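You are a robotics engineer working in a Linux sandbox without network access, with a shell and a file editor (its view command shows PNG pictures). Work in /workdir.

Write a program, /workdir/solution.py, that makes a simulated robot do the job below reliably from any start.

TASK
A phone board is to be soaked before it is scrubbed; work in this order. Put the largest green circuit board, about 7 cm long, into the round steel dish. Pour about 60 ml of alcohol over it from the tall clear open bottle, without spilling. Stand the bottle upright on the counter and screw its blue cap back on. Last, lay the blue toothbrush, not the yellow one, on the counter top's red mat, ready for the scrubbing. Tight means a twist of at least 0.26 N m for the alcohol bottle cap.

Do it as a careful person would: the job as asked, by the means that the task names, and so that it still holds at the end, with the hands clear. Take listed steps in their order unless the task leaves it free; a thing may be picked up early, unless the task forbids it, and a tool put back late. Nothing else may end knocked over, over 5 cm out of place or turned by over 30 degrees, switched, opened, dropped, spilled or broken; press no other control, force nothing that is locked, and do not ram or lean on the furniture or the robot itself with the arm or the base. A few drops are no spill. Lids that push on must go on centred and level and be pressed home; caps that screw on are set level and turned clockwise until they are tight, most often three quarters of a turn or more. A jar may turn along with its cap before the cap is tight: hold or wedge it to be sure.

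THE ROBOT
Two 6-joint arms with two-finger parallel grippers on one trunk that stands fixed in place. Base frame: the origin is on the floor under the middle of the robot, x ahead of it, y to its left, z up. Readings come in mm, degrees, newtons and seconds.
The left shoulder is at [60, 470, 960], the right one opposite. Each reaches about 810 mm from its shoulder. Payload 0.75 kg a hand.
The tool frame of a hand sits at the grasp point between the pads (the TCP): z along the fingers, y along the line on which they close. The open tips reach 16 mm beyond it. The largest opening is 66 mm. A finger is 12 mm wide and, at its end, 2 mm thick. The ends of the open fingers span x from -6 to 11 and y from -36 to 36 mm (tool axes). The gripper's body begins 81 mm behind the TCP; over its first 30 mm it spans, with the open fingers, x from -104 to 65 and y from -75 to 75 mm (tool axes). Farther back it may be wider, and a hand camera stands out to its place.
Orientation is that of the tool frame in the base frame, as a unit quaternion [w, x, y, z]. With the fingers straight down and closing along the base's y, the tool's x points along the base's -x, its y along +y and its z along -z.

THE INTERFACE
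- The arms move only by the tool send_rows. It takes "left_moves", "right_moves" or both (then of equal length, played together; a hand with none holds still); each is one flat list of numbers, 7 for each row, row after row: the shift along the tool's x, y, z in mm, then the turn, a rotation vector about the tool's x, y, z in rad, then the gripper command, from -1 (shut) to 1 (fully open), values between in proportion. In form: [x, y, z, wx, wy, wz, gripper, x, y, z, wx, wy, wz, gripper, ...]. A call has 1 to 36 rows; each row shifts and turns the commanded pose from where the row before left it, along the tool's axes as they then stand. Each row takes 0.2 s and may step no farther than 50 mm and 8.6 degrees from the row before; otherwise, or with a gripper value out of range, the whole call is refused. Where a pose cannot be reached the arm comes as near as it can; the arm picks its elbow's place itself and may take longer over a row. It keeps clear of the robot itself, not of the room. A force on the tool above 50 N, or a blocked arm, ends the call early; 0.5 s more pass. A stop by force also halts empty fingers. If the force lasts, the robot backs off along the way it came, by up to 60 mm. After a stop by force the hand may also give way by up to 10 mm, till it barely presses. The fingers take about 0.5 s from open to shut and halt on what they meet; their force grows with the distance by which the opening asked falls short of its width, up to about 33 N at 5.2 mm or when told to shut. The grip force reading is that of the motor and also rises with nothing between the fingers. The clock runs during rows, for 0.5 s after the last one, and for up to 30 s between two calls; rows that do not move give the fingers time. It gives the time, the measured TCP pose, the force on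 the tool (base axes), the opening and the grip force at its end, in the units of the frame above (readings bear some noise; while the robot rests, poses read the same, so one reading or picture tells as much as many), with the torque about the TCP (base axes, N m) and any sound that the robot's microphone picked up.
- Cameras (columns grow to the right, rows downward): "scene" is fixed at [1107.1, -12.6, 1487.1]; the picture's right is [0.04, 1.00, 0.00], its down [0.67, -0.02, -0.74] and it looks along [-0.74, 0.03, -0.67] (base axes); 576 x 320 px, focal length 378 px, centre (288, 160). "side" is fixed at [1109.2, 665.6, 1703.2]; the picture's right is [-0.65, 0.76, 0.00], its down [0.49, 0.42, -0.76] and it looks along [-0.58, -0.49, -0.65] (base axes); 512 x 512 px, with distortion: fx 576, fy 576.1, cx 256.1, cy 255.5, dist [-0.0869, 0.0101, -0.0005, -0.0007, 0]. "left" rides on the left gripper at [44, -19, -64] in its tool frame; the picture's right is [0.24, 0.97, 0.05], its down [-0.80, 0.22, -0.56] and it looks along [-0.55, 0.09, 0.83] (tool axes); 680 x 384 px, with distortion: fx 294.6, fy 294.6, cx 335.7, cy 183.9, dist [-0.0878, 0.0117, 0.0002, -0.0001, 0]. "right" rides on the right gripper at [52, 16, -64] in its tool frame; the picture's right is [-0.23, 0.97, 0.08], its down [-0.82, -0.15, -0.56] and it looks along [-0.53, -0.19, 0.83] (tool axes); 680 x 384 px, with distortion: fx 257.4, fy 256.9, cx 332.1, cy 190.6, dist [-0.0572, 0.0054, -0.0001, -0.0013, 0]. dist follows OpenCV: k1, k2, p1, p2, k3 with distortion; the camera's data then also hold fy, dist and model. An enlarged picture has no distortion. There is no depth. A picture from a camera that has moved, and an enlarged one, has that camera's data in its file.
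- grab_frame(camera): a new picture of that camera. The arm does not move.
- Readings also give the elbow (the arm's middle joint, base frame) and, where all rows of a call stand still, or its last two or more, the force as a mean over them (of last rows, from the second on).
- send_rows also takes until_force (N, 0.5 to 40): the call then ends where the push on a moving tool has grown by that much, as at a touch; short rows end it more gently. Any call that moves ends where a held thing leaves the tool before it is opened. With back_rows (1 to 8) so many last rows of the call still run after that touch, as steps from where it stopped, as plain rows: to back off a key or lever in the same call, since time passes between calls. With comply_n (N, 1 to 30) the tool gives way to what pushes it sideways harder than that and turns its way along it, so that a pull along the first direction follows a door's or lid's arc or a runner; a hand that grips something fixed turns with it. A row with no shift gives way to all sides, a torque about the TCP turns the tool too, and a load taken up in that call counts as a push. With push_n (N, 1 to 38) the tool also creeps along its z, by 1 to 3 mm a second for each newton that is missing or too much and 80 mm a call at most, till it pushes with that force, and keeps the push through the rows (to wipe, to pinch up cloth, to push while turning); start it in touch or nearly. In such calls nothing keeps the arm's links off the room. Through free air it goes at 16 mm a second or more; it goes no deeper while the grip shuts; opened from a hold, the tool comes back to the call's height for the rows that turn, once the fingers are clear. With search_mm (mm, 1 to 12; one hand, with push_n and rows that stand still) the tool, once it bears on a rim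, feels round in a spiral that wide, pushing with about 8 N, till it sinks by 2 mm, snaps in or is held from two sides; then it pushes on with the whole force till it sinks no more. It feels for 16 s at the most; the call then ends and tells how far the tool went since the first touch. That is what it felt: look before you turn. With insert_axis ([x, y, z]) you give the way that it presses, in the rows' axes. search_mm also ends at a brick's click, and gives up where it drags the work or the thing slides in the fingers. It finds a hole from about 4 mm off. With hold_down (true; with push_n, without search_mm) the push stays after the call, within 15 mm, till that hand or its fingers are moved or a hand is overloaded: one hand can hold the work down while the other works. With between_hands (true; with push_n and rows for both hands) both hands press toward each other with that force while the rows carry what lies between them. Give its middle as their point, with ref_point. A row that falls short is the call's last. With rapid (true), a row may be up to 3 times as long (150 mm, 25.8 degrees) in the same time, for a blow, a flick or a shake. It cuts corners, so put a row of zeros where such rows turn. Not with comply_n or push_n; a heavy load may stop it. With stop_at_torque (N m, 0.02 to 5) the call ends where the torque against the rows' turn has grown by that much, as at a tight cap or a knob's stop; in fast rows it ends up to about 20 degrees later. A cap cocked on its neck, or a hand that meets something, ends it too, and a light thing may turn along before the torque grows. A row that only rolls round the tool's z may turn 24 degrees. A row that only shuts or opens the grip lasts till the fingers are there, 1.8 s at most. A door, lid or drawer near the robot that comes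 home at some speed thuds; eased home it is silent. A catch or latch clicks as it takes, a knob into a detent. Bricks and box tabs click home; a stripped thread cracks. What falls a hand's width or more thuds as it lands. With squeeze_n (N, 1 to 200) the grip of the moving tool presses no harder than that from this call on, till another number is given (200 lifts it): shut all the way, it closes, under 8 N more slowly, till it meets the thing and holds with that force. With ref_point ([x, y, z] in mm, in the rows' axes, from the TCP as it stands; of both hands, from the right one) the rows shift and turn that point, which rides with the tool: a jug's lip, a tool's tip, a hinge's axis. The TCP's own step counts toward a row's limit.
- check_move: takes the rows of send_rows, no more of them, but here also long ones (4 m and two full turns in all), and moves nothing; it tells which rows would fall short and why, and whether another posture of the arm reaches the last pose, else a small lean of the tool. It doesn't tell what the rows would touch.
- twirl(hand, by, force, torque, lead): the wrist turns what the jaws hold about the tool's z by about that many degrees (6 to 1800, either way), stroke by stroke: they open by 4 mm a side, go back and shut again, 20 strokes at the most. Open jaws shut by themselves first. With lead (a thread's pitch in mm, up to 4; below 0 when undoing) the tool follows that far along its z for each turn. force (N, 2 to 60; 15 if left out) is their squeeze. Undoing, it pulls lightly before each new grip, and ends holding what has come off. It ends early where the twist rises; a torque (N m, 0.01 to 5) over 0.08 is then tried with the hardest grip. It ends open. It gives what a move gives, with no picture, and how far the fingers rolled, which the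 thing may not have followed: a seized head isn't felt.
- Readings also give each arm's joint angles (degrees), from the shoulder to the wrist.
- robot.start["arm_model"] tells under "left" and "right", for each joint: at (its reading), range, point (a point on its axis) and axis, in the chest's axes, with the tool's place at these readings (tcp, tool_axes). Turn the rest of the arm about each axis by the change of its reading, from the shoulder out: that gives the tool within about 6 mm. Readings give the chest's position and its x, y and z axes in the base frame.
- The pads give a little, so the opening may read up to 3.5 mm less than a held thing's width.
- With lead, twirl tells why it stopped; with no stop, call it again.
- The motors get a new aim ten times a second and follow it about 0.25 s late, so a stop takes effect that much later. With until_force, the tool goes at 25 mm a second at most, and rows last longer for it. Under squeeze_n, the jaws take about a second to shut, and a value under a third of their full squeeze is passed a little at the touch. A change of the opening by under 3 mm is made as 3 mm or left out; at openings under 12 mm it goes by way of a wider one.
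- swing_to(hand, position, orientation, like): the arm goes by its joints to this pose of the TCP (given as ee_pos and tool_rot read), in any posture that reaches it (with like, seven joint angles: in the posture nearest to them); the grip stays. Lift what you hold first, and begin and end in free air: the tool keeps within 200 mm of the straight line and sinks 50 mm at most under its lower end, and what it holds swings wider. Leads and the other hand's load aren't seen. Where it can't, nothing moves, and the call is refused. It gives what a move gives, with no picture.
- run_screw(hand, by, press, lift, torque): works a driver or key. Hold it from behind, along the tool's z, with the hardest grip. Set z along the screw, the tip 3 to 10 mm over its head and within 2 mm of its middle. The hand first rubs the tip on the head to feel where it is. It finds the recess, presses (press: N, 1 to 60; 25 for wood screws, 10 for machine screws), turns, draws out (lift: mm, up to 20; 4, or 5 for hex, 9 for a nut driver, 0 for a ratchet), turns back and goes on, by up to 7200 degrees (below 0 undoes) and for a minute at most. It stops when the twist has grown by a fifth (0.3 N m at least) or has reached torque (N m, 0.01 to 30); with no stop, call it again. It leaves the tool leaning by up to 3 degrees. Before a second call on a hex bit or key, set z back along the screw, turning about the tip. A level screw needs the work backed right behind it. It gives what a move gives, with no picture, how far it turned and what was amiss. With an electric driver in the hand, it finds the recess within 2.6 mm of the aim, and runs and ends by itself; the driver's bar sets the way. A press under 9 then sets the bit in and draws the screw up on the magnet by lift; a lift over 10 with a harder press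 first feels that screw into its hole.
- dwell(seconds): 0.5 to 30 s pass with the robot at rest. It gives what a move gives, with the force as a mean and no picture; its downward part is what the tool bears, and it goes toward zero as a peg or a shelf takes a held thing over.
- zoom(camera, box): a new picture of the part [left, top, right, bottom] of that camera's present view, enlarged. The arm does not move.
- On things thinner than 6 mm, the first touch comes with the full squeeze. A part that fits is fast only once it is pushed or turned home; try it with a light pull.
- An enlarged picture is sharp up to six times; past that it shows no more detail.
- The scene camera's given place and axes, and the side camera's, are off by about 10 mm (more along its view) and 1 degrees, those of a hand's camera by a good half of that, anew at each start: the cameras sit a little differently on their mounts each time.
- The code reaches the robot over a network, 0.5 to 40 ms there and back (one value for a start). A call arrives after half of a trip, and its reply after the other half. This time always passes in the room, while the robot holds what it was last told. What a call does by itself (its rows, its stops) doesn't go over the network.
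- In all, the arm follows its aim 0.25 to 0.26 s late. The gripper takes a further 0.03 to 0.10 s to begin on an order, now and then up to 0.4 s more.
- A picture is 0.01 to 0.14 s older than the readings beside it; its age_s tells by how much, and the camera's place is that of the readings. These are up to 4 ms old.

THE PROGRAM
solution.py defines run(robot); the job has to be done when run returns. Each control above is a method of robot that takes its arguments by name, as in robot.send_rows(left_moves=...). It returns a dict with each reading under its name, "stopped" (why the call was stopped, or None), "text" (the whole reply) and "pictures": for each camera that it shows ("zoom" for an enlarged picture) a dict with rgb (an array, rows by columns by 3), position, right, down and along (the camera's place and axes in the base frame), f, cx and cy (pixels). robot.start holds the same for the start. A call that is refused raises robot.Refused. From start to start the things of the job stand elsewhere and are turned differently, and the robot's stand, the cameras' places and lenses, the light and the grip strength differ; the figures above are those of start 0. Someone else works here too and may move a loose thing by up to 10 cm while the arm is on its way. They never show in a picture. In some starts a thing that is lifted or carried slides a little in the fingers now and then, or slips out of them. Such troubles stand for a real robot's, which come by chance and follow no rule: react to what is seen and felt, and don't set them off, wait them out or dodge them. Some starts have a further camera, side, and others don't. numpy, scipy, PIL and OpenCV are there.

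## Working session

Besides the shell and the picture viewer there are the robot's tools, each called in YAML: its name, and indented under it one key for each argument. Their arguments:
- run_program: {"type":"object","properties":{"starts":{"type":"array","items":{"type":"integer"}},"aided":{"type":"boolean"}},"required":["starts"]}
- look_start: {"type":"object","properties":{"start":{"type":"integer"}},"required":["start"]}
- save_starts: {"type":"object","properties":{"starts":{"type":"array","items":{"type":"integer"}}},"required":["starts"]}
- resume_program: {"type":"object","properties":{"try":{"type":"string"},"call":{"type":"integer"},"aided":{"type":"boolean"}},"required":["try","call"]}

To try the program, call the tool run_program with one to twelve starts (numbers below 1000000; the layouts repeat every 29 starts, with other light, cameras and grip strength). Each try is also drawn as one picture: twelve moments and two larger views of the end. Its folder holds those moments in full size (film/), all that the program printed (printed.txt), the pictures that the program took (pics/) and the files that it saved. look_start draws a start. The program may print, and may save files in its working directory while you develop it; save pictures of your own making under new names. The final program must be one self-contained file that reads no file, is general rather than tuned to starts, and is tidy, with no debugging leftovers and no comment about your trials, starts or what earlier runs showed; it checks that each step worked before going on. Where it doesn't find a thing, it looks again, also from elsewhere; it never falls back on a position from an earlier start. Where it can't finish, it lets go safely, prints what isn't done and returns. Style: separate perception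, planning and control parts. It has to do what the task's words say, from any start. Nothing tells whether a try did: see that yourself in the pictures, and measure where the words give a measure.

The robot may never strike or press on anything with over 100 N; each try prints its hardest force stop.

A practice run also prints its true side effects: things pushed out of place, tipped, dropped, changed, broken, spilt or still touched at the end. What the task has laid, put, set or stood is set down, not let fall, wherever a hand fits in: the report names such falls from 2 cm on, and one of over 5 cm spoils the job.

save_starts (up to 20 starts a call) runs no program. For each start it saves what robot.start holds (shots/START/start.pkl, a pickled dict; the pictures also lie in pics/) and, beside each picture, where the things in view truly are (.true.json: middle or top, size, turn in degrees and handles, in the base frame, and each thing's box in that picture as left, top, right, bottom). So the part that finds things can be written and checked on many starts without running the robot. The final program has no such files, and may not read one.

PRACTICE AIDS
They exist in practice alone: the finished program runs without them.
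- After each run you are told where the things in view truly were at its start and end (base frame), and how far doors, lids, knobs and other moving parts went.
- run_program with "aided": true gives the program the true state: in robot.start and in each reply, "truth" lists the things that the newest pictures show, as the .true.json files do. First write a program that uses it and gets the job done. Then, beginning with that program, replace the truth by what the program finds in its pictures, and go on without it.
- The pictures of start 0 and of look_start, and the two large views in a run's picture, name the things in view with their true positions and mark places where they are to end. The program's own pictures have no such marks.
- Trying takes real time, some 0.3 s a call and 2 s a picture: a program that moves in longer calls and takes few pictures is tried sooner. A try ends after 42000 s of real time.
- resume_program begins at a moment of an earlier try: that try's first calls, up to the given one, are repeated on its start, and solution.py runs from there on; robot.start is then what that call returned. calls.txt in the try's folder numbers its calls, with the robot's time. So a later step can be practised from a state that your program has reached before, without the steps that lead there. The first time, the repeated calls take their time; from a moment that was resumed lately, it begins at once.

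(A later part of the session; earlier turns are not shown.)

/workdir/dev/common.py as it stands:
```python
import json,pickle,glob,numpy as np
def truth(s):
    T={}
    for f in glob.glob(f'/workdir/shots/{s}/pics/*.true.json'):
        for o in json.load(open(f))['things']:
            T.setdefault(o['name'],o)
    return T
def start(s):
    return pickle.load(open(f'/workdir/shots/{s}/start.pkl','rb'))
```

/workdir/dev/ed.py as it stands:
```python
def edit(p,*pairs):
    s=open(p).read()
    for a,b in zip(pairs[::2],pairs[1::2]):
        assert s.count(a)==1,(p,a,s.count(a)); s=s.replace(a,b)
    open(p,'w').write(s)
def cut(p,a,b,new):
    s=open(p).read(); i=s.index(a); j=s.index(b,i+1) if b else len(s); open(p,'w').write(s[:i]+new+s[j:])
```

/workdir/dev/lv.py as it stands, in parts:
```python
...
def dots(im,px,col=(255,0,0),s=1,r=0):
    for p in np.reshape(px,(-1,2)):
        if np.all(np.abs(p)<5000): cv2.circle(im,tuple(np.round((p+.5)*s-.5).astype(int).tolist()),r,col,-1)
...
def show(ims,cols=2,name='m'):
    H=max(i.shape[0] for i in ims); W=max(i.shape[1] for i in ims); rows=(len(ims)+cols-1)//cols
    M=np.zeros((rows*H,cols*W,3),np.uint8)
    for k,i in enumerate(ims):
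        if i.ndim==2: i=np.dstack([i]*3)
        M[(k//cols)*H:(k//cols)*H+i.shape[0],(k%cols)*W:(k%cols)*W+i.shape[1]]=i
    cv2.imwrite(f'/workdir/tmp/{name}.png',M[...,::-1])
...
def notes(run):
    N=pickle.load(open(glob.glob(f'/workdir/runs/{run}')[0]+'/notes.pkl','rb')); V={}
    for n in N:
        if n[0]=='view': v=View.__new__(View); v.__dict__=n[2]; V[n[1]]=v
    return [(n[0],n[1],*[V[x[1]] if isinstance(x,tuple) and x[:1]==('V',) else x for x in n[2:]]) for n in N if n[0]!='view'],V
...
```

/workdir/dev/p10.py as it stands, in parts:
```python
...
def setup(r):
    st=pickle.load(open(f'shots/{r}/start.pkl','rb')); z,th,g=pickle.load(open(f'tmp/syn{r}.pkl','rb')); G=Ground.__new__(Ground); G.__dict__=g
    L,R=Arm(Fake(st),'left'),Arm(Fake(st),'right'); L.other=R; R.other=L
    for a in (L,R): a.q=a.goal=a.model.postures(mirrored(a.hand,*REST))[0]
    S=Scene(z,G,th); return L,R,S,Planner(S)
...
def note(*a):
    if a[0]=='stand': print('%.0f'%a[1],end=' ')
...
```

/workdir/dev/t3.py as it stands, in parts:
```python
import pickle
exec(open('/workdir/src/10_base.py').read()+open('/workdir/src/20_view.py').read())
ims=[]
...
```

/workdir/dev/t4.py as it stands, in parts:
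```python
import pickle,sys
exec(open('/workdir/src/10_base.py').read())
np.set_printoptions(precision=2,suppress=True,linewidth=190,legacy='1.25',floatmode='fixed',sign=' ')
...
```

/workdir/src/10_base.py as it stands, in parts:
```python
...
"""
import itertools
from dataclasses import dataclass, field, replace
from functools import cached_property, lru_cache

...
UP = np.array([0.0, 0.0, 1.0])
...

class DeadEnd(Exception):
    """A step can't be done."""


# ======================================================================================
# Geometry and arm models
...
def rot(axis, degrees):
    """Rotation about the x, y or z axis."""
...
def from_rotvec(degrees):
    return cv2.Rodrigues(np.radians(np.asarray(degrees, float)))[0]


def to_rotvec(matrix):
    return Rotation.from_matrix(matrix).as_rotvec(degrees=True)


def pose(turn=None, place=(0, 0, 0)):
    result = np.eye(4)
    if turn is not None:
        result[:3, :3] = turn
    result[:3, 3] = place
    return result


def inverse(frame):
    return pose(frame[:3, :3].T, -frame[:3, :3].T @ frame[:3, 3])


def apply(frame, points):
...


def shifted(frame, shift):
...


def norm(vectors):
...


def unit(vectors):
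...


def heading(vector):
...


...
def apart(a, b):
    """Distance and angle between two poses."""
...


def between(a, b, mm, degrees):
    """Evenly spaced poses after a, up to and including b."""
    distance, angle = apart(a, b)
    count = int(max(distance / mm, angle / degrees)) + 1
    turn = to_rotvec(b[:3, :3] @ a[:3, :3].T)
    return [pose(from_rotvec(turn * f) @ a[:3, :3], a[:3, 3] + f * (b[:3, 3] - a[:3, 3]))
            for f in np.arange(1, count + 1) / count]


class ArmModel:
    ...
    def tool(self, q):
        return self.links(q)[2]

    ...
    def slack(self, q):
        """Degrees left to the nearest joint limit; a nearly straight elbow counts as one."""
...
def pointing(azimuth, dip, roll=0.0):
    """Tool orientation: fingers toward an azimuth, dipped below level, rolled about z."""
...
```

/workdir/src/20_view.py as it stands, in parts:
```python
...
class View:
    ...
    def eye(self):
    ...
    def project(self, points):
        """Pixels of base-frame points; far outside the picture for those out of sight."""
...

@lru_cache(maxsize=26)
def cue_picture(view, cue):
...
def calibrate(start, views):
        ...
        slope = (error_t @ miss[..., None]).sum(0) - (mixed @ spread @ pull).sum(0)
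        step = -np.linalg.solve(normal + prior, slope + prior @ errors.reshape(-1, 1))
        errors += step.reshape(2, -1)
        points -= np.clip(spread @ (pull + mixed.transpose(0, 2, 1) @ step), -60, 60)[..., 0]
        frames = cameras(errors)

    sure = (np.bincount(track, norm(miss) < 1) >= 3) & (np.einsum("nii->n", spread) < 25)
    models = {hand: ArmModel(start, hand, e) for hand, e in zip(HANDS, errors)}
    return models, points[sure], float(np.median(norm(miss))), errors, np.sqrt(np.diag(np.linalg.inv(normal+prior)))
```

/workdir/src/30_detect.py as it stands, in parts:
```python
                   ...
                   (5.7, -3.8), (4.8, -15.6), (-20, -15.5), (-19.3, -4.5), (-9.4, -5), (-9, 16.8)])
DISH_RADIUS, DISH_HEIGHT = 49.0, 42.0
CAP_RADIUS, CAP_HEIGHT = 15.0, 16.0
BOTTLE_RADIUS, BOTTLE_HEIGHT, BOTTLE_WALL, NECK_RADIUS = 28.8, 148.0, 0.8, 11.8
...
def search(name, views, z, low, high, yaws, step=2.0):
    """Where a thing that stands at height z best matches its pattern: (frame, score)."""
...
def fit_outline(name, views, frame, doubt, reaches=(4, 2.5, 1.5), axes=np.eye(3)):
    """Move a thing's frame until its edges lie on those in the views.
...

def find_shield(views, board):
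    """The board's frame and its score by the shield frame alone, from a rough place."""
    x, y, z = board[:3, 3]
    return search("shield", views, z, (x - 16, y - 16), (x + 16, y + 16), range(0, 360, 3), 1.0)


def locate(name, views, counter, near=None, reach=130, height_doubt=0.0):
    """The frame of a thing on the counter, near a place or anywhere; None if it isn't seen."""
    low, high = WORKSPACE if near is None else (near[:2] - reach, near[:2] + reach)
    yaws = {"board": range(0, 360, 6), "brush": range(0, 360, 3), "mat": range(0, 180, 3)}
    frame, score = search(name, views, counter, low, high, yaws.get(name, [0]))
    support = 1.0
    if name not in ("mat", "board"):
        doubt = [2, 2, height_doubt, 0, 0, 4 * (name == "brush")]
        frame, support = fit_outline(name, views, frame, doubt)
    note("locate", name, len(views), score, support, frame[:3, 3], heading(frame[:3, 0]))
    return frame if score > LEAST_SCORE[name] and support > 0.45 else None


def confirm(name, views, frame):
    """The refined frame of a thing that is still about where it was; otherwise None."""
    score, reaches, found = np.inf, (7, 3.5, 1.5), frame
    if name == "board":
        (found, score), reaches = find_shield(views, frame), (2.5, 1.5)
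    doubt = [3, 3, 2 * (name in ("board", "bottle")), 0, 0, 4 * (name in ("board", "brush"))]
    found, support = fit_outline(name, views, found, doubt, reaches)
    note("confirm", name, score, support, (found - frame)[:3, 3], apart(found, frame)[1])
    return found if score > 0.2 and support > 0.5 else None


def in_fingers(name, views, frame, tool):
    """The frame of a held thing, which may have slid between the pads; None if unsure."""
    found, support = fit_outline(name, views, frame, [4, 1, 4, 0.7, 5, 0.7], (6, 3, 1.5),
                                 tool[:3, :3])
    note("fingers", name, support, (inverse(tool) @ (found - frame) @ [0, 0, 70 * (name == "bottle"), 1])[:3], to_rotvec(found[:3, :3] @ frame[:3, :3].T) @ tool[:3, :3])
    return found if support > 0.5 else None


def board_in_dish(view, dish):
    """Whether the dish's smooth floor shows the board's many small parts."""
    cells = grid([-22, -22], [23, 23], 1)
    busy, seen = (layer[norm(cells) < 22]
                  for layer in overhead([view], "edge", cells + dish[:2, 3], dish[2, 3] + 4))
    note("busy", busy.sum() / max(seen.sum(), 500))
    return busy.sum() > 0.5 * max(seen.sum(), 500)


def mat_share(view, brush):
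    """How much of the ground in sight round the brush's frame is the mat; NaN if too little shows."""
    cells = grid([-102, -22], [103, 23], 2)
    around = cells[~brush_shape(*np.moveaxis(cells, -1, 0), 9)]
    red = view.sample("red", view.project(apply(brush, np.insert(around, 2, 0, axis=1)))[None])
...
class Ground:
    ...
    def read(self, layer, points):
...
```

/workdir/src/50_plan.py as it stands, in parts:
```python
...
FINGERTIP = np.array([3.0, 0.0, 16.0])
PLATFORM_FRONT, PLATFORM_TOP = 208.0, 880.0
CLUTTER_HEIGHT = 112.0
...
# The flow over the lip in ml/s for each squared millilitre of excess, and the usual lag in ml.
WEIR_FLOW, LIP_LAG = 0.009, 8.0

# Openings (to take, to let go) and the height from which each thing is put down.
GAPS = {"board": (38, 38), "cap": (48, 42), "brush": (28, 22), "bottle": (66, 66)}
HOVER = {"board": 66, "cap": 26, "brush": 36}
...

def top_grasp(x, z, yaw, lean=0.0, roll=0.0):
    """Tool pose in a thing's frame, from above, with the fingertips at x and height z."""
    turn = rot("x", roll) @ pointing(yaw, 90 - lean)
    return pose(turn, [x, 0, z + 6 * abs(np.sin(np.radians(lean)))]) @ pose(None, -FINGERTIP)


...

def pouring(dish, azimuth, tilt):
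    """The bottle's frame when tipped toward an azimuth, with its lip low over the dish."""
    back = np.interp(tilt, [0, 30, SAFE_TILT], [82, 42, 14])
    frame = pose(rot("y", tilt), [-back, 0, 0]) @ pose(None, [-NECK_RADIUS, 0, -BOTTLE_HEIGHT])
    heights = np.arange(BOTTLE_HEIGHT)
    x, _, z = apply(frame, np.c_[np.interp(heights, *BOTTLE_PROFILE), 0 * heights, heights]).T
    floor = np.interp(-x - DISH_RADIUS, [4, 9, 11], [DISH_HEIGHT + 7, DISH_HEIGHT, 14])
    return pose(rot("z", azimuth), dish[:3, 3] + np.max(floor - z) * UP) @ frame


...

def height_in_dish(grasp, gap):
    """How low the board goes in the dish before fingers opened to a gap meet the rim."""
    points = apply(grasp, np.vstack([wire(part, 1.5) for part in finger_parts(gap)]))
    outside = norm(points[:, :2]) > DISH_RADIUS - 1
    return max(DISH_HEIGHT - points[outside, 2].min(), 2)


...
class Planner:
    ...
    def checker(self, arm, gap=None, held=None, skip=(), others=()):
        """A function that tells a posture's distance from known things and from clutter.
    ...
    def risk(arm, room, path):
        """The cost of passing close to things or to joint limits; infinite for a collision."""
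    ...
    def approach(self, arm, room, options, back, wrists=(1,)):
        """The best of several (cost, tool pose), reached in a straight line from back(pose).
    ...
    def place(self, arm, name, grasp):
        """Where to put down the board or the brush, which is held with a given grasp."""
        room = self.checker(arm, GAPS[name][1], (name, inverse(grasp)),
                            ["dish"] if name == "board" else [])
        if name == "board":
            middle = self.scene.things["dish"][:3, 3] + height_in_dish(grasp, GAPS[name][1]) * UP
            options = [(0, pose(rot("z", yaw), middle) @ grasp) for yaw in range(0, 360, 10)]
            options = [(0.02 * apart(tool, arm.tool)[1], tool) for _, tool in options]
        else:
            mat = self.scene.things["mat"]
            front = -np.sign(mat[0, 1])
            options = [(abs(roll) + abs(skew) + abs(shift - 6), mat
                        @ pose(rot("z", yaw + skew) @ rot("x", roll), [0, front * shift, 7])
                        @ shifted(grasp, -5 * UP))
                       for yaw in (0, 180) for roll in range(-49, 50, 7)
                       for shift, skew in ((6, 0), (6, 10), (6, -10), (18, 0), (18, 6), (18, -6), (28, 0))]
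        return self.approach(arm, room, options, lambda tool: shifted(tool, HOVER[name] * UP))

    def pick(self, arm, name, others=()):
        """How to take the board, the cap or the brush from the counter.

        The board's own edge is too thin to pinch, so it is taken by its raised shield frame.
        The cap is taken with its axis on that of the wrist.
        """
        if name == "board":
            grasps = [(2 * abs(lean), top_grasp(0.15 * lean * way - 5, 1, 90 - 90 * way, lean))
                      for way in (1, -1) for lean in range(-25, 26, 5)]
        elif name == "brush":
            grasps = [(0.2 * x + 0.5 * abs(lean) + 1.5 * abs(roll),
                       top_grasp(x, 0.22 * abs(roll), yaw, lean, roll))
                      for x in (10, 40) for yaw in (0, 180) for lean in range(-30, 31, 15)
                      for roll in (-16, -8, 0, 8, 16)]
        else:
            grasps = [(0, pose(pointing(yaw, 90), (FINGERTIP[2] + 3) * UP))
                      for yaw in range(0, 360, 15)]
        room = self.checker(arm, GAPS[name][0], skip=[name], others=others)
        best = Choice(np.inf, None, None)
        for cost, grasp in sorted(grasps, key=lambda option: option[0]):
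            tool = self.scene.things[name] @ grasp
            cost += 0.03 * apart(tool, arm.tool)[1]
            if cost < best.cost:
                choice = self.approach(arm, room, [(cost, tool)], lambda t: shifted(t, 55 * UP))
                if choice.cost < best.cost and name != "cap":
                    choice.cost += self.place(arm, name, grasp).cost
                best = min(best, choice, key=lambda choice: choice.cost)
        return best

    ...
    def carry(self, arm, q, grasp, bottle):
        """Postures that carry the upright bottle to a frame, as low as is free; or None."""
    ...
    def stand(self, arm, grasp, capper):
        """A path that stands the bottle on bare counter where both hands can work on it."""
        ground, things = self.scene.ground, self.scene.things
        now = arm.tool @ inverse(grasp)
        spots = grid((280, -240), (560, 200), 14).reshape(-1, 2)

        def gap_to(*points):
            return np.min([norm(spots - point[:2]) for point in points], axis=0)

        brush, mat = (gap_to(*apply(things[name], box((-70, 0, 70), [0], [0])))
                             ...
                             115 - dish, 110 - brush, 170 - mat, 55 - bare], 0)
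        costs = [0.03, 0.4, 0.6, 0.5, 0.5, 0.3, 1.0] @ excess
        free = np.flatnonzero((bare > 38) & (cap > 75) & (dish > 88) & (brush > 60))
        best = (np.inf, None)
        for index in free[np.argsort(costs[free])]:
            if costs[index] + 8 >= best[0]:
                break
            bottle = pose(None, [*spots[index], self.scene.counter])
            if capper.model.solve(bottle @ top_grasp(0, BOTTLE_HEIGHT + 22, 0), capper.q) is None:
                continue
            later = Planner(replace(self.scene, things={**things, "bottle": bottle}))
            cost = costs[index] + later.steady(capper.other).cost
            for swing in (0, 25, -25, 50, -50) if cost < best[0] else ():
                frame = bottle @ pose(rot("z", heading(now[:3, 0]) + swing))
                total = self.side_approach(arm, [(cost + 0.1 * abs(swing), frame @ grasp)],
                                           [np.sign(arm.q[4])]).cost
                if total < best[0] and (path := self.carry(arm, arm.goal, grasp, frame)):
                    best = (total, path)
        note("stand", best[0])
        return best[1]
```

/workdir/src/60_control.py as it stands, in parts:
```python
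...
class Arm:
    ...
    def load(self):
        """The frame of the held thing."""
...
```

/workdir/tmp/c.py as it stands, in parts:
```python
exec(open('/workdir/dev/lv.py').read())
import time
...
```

```bash
cd /workdir && cp -r src tmp/src_v25 && cat > tmp/e.py <<'E'
exec(open('dev/ed.py').read())
edit('src/10_base.py','''

class DeadEnd(Exception):
    """A step can't be done."""
''','',
'import itertools\n','import itertools\nfrom contextlib import suppress\n',
'''def between(a, b''','''def lean_of(frame):
    """How far a frame's z is from upright."""
    return np.degrees(np.arccos(np.clip(frame[2, 2], -1, 1)))


def levelled(frame, z):
    """A frame set upright, the shortest way, at a height."""
    turn = from_rotvec(lean_of(frame) * unit(np.cross(frame[:3, 2], UP)))
    return pose(turn @ frame[:3, :3], [*frame[:2, 3], z])


def between(a, b''')
edit('src/20_view.py',', errors, np.sqrt(np.diag(np.linalg.inv(normal+prior)))','')
cut('src/30_detect.py','def find_shield','def locate','')
cut('src/30_detect.py','def confirm','def board_in_dish','''def confirm(name, views, frame):
    """The refined frame of a thing that is still about where it was; otherwise None."""
    found, spare, reaches = frame, np.inf, (7, 3.5, 1.5)
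    window = frame[2, 3], frame[:2, 3] - 16, frame[:2, 3] + 16
    if name == "board":
        found, score = search("shield", views, *window, range(0, 360, 3), 1.0)
        spare, reaches = score - 0.2, (2.5, 1.5)
    elif name == "cap":
        found, score = search("cap", views, *window, [0])
        spare = score - 0.42
    doubt = [3, 3, 2 * (name in ("board", "bottle")), 0, 0, 4 * (name in ("board", "brush"))]
    found, support = fit_outline(name, views, found, doubt, reaches)
    note("confirm", name, spare, support, (found - frame)[:3, 3], apart(found, frame)[1], views[-1])
    return found if spare > 0 and support > 0.5 else None


def in_fingers(name, views, frame, tool):
    """The frame of the held cap or bottle, which may have slid or swung; None if unsure."""
    guesses, doubt = [(0, 0)], [3, 2, 3, 0, 0, 0]
    if name == "bottle":
        guesses, doubt = itertools.product((0, 7, 14, 21, -7), (0, -8, 8)), [5, 1, 5, 0.7, 6, 0.7]
    fits = []
    for slide, swing in guesses:
        guess = tool @ pose(rot("y", swing)) @ inverse(tool) @ frame @ pose(None, -slide * UP)
        found, support = fit_outline(name, views, guess, doubt, (6, 3, 1.5), tool[:3, :3])
        fits.append((support - min(0.02 * sum(apart(found, frame)), 0.12), support, found))
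    _, support, found = max(fits, key=lambda fit: fit[0])
    note("fingers", name, support, (inverse(tool) @ (found - frame) @ [0, 0, 70 * (name == "bottle"), 1])[:3], to_rotvec(found[:3, :3] @ frame[:3, :3].T) @ tool[:3, :3], views[-1])
    return found if support > 0.55 else None


''')
edit('src/50_plan.py','0.009, 8.0','0.009, 15.0',
'''# Openings (to take, to let go) and the height from which each thing is put down.
GAPS = {"board": (38, 38),''','''# The board's own edge is too thin to pinch, so the fingertips take the connector at its end.
CONNECTOR, CONNECTOR_GAP = (-34.5, 6.7, 1.0), 18.0
# The cap's underside in the tool frame, and the wrist's roll at either end of a stroke.
CAP_IN_TOOL, WRIST_STROKE = np.array([0.0, 0.0, 19.0]), 160.0

# Openings (to come near, to let go) and the height from which each thing is put down.
GAPS = {"board": (66, 14),''',
'''def top_grasp(x, z, yaw, lean=0.0, roll=0.0):
    """Tool pose in a thing's frame, from above, with the fingertips at x and height z."""
    turn = rot("x", roll) @ pointing(yaw, 90 - lean)
    return pose(turn, [x, 0, z + 6 * abs(np.sin(np.radians(lean)))]) @ pose(None, -FINGERTIP)
''','''def top_grasp(tips, yaw, lean=0.0, roll=0.0):
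    """Tool pose in a thing's frame, from above, with the fingertips at a point."""
    turn = rot("x", roll) @ pointing(yaw, 90 - lean)
    return pose(turn, tips + 6 * abs(np.sin(np.radians(lean))) * UP) @ pose(None, -FINGERTIP)
''','''def pouring(dish''','''def dipping(dish, yaw, slope):
    """The board's frame with its far end on the dish's floor and the hand leaning off the rim."""
    return (pose(rot("z", yaw), dish[:3, 3]) @ pose(rot("y", slope), [35, -6, DISH_FLOOR + 1])
            @ pose(None, [-34, 0, 0]))


def capping(shoulder, bottle, cap, height, tilt=0.0, slide=0.0):
    """The tool pose that holds the cap at a height over the lip, with the wrist wound back.

    cap is its underside's place in the tool. The cap is tilted down toward the shoulder, about
    the lip's near edge, and shifted that way by the slide.
    """
    level = pointing(180, 90, -WRIST_STROKE)
    return (pose(rot("z", heading(shoulder - bottle[:3, 3])), apply(bottle, BOTTLE_HEIGHT * UP))
            @ pose(rot("y", tilt), [NECK_RADIUS + slide, 0, height])
            @ pose(level, -level @ cap - [NECK_RADIUS, 0, 0]))


def pouring(dish''',
'''            middle = self.scene.things["dish"][:3, 3] + height_in_dish(grasp, GAPS[name][1]) * UP
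            options = [(0, pose(rot("z", yaw), middle) @ grasp) for yaw in range(0, 360, 10)]
            options = [(0.02 * apart(tool, arm.tool)[1], tool) for _, tool in options]
''','''            options = [(3 * (slope - 16), dipping(self.scene.things["dish"], yaw, slope) @ grasp)
                       for yaw in range(0, 360, 10) for slope in (16, 22, 28)]
            options = [(cost + 0.02 * apart(tool, arm.tool)[1], tool) for cost, tool in options]
''','''        The board's own edge is too thin to pinch, so it is taken by its raised shield frame.
''','','''[(2 * abs(lean), top_grasp(0.15 * lean * way - 5, 1, 90 - 90 * way, lean))
                      for way in (1, -1) for lean in range(-25, 26, 5)]''','[(0, top_grasp(CONNECTOR, yaw)) for yaw in (0, 180)]',
'top_grasp(x, 0.22 * abs(roll), yaw','top_grasp((x, 0, 0.22 * abs(roll)), yaw',
'''(FINGERTIP[2] + 3) * UP))
                      for yaw''','CAP_IN_TOOL)) for yaw',
'top_grasp(0, BOTTLE_HEIGHT + 22, 0)','top_grasp((BOTTLE_HEIGHT + 22) * UP, 0)',
'"""A path that stands the bottle on bare counter where both hands can work on it."""','"""A frame on bare counter to stand the bottle at, where both hands can work on it."""',
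'''(path := self.carry(arm, arm.goal, grasp, frame)):
                    best = (total, path)''','''self.carry(arm, arm.goal, grasp, frame):
                    best = (total, frame)''')
cut('src/50_plan.py','def height_in_dish','@lru_cache','')
edit('src/30_detect.py','DISH_RADIUS, DISH_HEIGHT = 49.0, 42.0','DISH_RADIUS, DISH_HEIGHT, DISH_FLOOR = 49.0, 42.0, 4.0','dish[2, 3] + 4)','dish[2, 3] + DISH_FLOOR)')
E
python tmp/e.py; export OMP_NUM_THREADS=1; cat > dev/p12.py <<'E'
__name__='x'; exec(open('dev/p10.py').read())
for r in range(29):
    L,R,S,P=setup(r); c=P.pick(L,'board'); out=''
    if c.q is not None:
        g=inverse(S.things['board'])@c.tool; d=P.place(L,'board',g); out=(round(g[0,0]),round(lean_of(d.tool@inverse(g))),round(L.model.slack(d.q)))
    print(r,round(c.cost,1),out,S.things['board'][:2,3],S.things['dish'][:2,3],round(norm((S.things['dish'][:3,3]-L.model.shoulder)[:2])),end=' | ' if r%2==0 else '\n')
E
python dev/p12.py
```

```text
0 40.0 (1, 28, 9) [444. 333.] [511.  -4.] 654 | 1 inf  [438. 235.] [388. 133.] 470
2 0.4 (1, 16, 34) [347. 354.] [450. 104.] 535 | 3 1.5 (1, 16, 49) [277. 267.] [344. 123.] 448
4 6.3 (-1, 16, 10) [450. 180.] [454.   6.] 609 | 5 12.8 (-1, 16, 6) [453. 247.] [458.  -1.] 617
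6 2.2 (-1, 16, 29) [338. 303.] [350.  53.] 508 | 7 0.9 (-1, 16, 37) [342. 322.] [437. 199.] 464
8 1.5 (-1, 16, 33) [410. 356.] [403. 128.] 484 | 9 1.4 (1, 16, 38) [337. 173.] [441. 118.] 519
10 0.6 (1, 16, 48) [366. 285.] [340. 104.] 461 | 11 0.7 (1, 16, 39) [319. 292.] [350.  52.] 509
12 1.9 (1, 16, 27) [323. 161.] [384.   3.] 568 | 13 inf  [291. 327.] [388.  32.] 547
14 1.2 (1, 16, 41) [366.  77.] [451. 150.] 505 | 15 2.4 (-1, 16, 9) [473. 249.] [394. -22.] 595
16 1.1 (-1, 16, 33) [315. 348.] [431. 157.] 485 | 17 0.4 (-1, 16, 26) [425. 243.] [452. 136.] 515
18 2.5 (-1, 16, 12) [357. 161.] [430.  68.] 546 | 19 3.8 (-1, 16, 10) [374. 221.] [457.  26.] 596
20 13.6 (-1, 16, 44) [288. 423.] [405. 216.] 428 | 21 1.2 (1, 16, 29) [410. 194.] [454.  71.] 561
22 2.7 (1, 16, 40) [360. 270.] [419. 115.] 505 | 23 1.2 (-1, 16, 31) [344. 252.] [398. 111.] 493
24 0.5 (1, 16, 41) [309. 333.] [449. 157.] 499 | 25 2.8 (-1, 16, 11) [341. 159.] [461.  70.] 566
26 inf  [312. 278.] [356.  61.] 505 | 27 2.2 (-1, 16, 9) [388. 137.] [350. -42.] 588
28 2.8 (1, 16, 25) [378. 241.] [362. -23.] 578 | 
```

```bash
cd /workdir && cat dev/plat.py | head -30; export OMP_NUM_THREADS=1; cat > tmp/a.py <<'E'
exec(open('/workdir/dev/lv.py').read())
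N,V=notes('025_start13'); S=pickle.load(open('runs/025_start13/state_put_board_in_dish.pkl','rb'))
ims=[]
L=np.c_[np.full(60,208),np.linspace(-500,500,60),np.full(60,880)]
for n,v in V.items():
    p=v.project(L); k=((p>0)&(p<v.size)).all(1).sum()
    if k>5 and n<52:
        im=v.rgb.copy(); dots(im,p,r=1); dots(im,v.project(L-[10,0,0]),(0,255,0),r=1); dots(im,v.project(L-[0,0,10]),(0,255,255),r=1); cv2.putText(im,f'{n} {v.eye.round()}',(4,16),0,.5,(255,255,0),2); ims.append(im)
print(len(ims)); show(ims[:6],2)
E
python tmp/a.py
```

```text
import sys; sys.path.insert(0,'/workdir/dev')
from ba0 import *
from common import *
from scipy.ndimage import map_coordinates
def proj(p,X):
    P=(X-p['position'])@np.array([p['right'],p['down'],p['along']]).T
    u=P[...,:2]/P[...,2:]; k=p.get('dist',np.zeros(5)); r2=(u**2).sum(-1,keepdims=True); u=u*(1+k[0]*r2+k[1]*r2**2)
    return u*p['f']+[p['cx']-.5,p['cy']-.5]
xs=np.arange(150,260,2.);zs=np.arange(760,920,2.)
S=np.zeros((len(zs),len(xs)))
ys=np.r_[np.linspace(-520,-330,12),np.linspace(330,520,12)]
G=np.stack(np.broadcast_arrays(xs[None,:,None],ys[None,None,:],zs[:,None,None]),-1)
def add(p):
    global S
    g=np.log(cv2.GaussianBlur(p['rgb'].mean(2),(0,0),1)+5); m=np.minimum(np.hypot(*np.gradient(g)),0.12)
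    u=proj(p,G); S+=map_coordinates(m,[u[...,1],u[...,0]],order=1,cval=0.02).mean(2)
for s in range(40):
    d=start(s)
    for c in ('scene','side','left','right'): add(d['pictures'][c])
im=cv2.applyColorMap(cv2.resize(((S-S.min())/(S.max()-S.min())*255).astype(np.uint8)[::-1],None,fx=6,fy=6,interpolation=0),cv2.COLORMAP_JET)
for x in range(160,260,20): cv2.putText(im,'|%d'%x,((x-150)*3,475),0,.4,(255,255,255))
for z in range(780,920,20): cv2.putText(im,'_%d'%z,(0,(919-z)*3),0,.4,(255,255,255))
cv2.imwrite('tmp/m.png',im)
15
```

View /workdir/tmp/m.png

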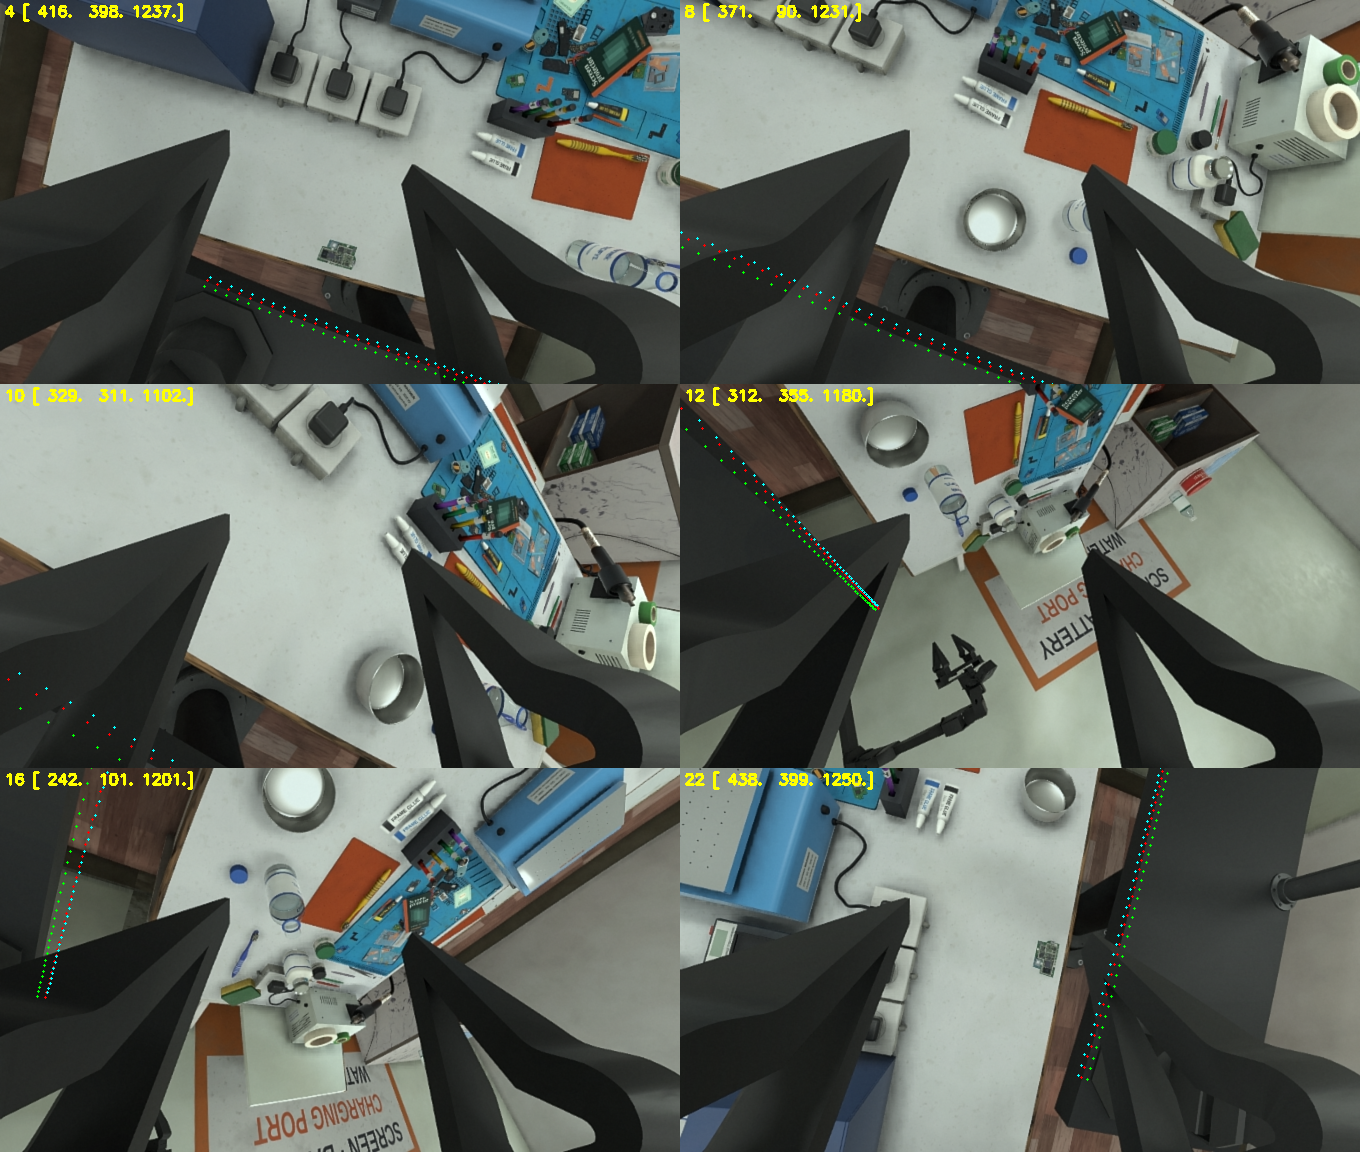

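```bash
cd /workdir && cat > tmp/e.py <<'E'
exec(open('dev/ed.py').read())
edit('src/50_plan.py','208.0, 880.0','202.0, 872.0',
'CONNECTOR, CONNECTOR_GAP = (-34.5, 6.7, 1.0), 18.0','CONNECTOR = np.array([-34.5, 6.7, 1.0])',
'''# Openings (to come near, to let go) and the height from which each thing is put down.
GAPS = {"board": (66, 14), "cap": (48, 42), "brush": (28, 22), "bottle": (66, 66)}
HOVER = {"board": 66, "cap": 26, "brush": 36}
''','''
@dataclass(frozen=True)
class Handling:
    """How a thing is handled: the fingers' gaps, their squeeze in N and the way down."""

    look_gap: float
    take_gap: float
    good_gaps: tuple
    free_gap: float
    squeeze: float
    hover: float


HANDLING = {"board": Handling(66, 18, (6, 9.5), 14, 14, 66),
            "bottle": Handling(66, 66, (47, 60), 66, 25, 14),
            "cap": Handling(48, 48, (25, 32), 42, 18, 26),
            "brush": Handling(44, 28, (6, 18), 22, 18, 36)}
''','self.checker(arm, GAPS[name][1], (name','self.checker(arm, HANDLING[name].free_gap, (name',
'return self.approach(arm, room, options, lambda tool: shifted(tool, HOVER[name] * UP))',
'return self.approach(arm, room, options, lambda t: shifted(t, HANDLING[name].hover * UP))',
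'[(0, top_grasp(CONNECTOR, yaw)) for yaw in (0, 180)]','''[(3 * lean + 8 * abs(roll), top_grasp(CONNECTOR, 90 + 90 * way, way * lean, roll))
                      for way in (1, -1) for lean in (0, 8, 16) for roll in (0, -4, 4, -8, 8)]''',
'''        room = self.checker(arm, GAPS[name][0], skip=[name], others=others)
''','''        room_to_look, room = (self.checker(arm, gap, skip=[name], others=others)
                              for gap in (HANDLING[name].look_gap, HANDLING[name].take_gap))
''','''                    choice.cost += self.place(arm, name, grasp).cost
''','''                    choice.cost += 0.2 * self.risk(arm, room_to_look, [choice.q])
                    choice.cost += self.place(arm, name, grasp).cost
''')
E
python tmp/e.py; export OMP_NUM_THREADS=1; cat > dev/p12.py <<'E'
__name__='x'; exec(open('dev/p10.py').read())
print(top_grasp(CONNECTOR,180,16)[:3,3],top_grasp(CONNECTOR,0,-16)[:3,3])
rng=np.random.default_rng(1)
for r in range(29):
    L,R,S,P=setup(r); B=S.things['board']; out=[]
    for k in range(5):
        while k:
            F=pose(rot('z',rng.uniform(-40,40))@B[:3,:3],B[:3,3]+rot('z',rng.uniform(0,360))@[rng.uniform(50,100),0,0])
            if S.ground.read(S.ground.bare_radius,F[:3,3])>36 and norm((F-S.things['dish'])[:3,3])>90: S.things['board']=F; break
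        t=time.time(); c=P.pick(L,'board'); c=c if c.cost<20 else min(c,P.pick(R,'board'),key=lambda c:c.cost); g=c.tool is not None and round(lean_of(c.tool@pose(rot('x',180))))
        out.append(f'{c.cost:.0f}/{g}'+(f'({time.time()-t:.0f}s)' if time.time()-t>2 else '')+(f' {F[:2,3].round()} d{norm(apply(F,CONNECTOR)-S.things["dish"][:3,3]):.0f}' if c.cost>90 and k else ''))
    print(r,*out,end=' | ' if r%2==0 else '\n')
E
python dev/p12.py
```

```text
[-32.97   6.7   18.86] [-27.21   6.7   17.21]
0 40/0 86/16 40/0 40/0 42/0 | 1 22/0 58/0 1/0 1/0 57/0
2 0/0 0/0 0/0 1/0 1/0 | 3 1/0 1/0 2/0 1/0 28/0
4 6/0 6/0 22/0 5/0 92/16 [406.  95.] d74 | 5 13/0 14/0 12/0 15/0 12/0
6 2/0 3/0 1/0 3/0 1/0 | 7 1/0 1/0 5/0 89/16 1/0
8 1/0 2/0 0/0 2/0 1/0 | 9 2/0 2/0 0/0 90/16 [350. 112.] d75 0/0
10 1/0 0/0 1/0 1/0 2/0 | 11 1/0 2/0 2/0 1/0 0/0
12 2/0 2/0 1/0 3/0 2/0 | 13 26/0 1/0 9/0 2/0 2/0
14 1/0 2/0 2/0 1/0 63/16 | 15 2/0 3/0 3/0 3/0 30/0
16 1/0 2/0 2/0 1/0 1/0 | 17 0/0 1/0 1/0 1/0 1/0
18 3/0 2/0 2/0 1/0 3/0 | 19 4/0 3/0 4/0 4/0 4/0
20 1/0 1/0 1/0 60/4 2/0 | 21 1/0 1/0 2/0 2/0 1/0
22 3/0 3/0 2/0 3/0 87/16 | 23 1/0 0/0 1/0 2/0 2/0
24 0/0 1/0 1/0 1/0 1/0 | 25 3/0 4/0 3/0 3/0 2/0
26 24/0 1/0 1/0 3/0 2/0 | 27 2/0 3/0 3/0 2/0 3/0
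28 3/0 4/0 3/0 4/0 2/0 | 
```

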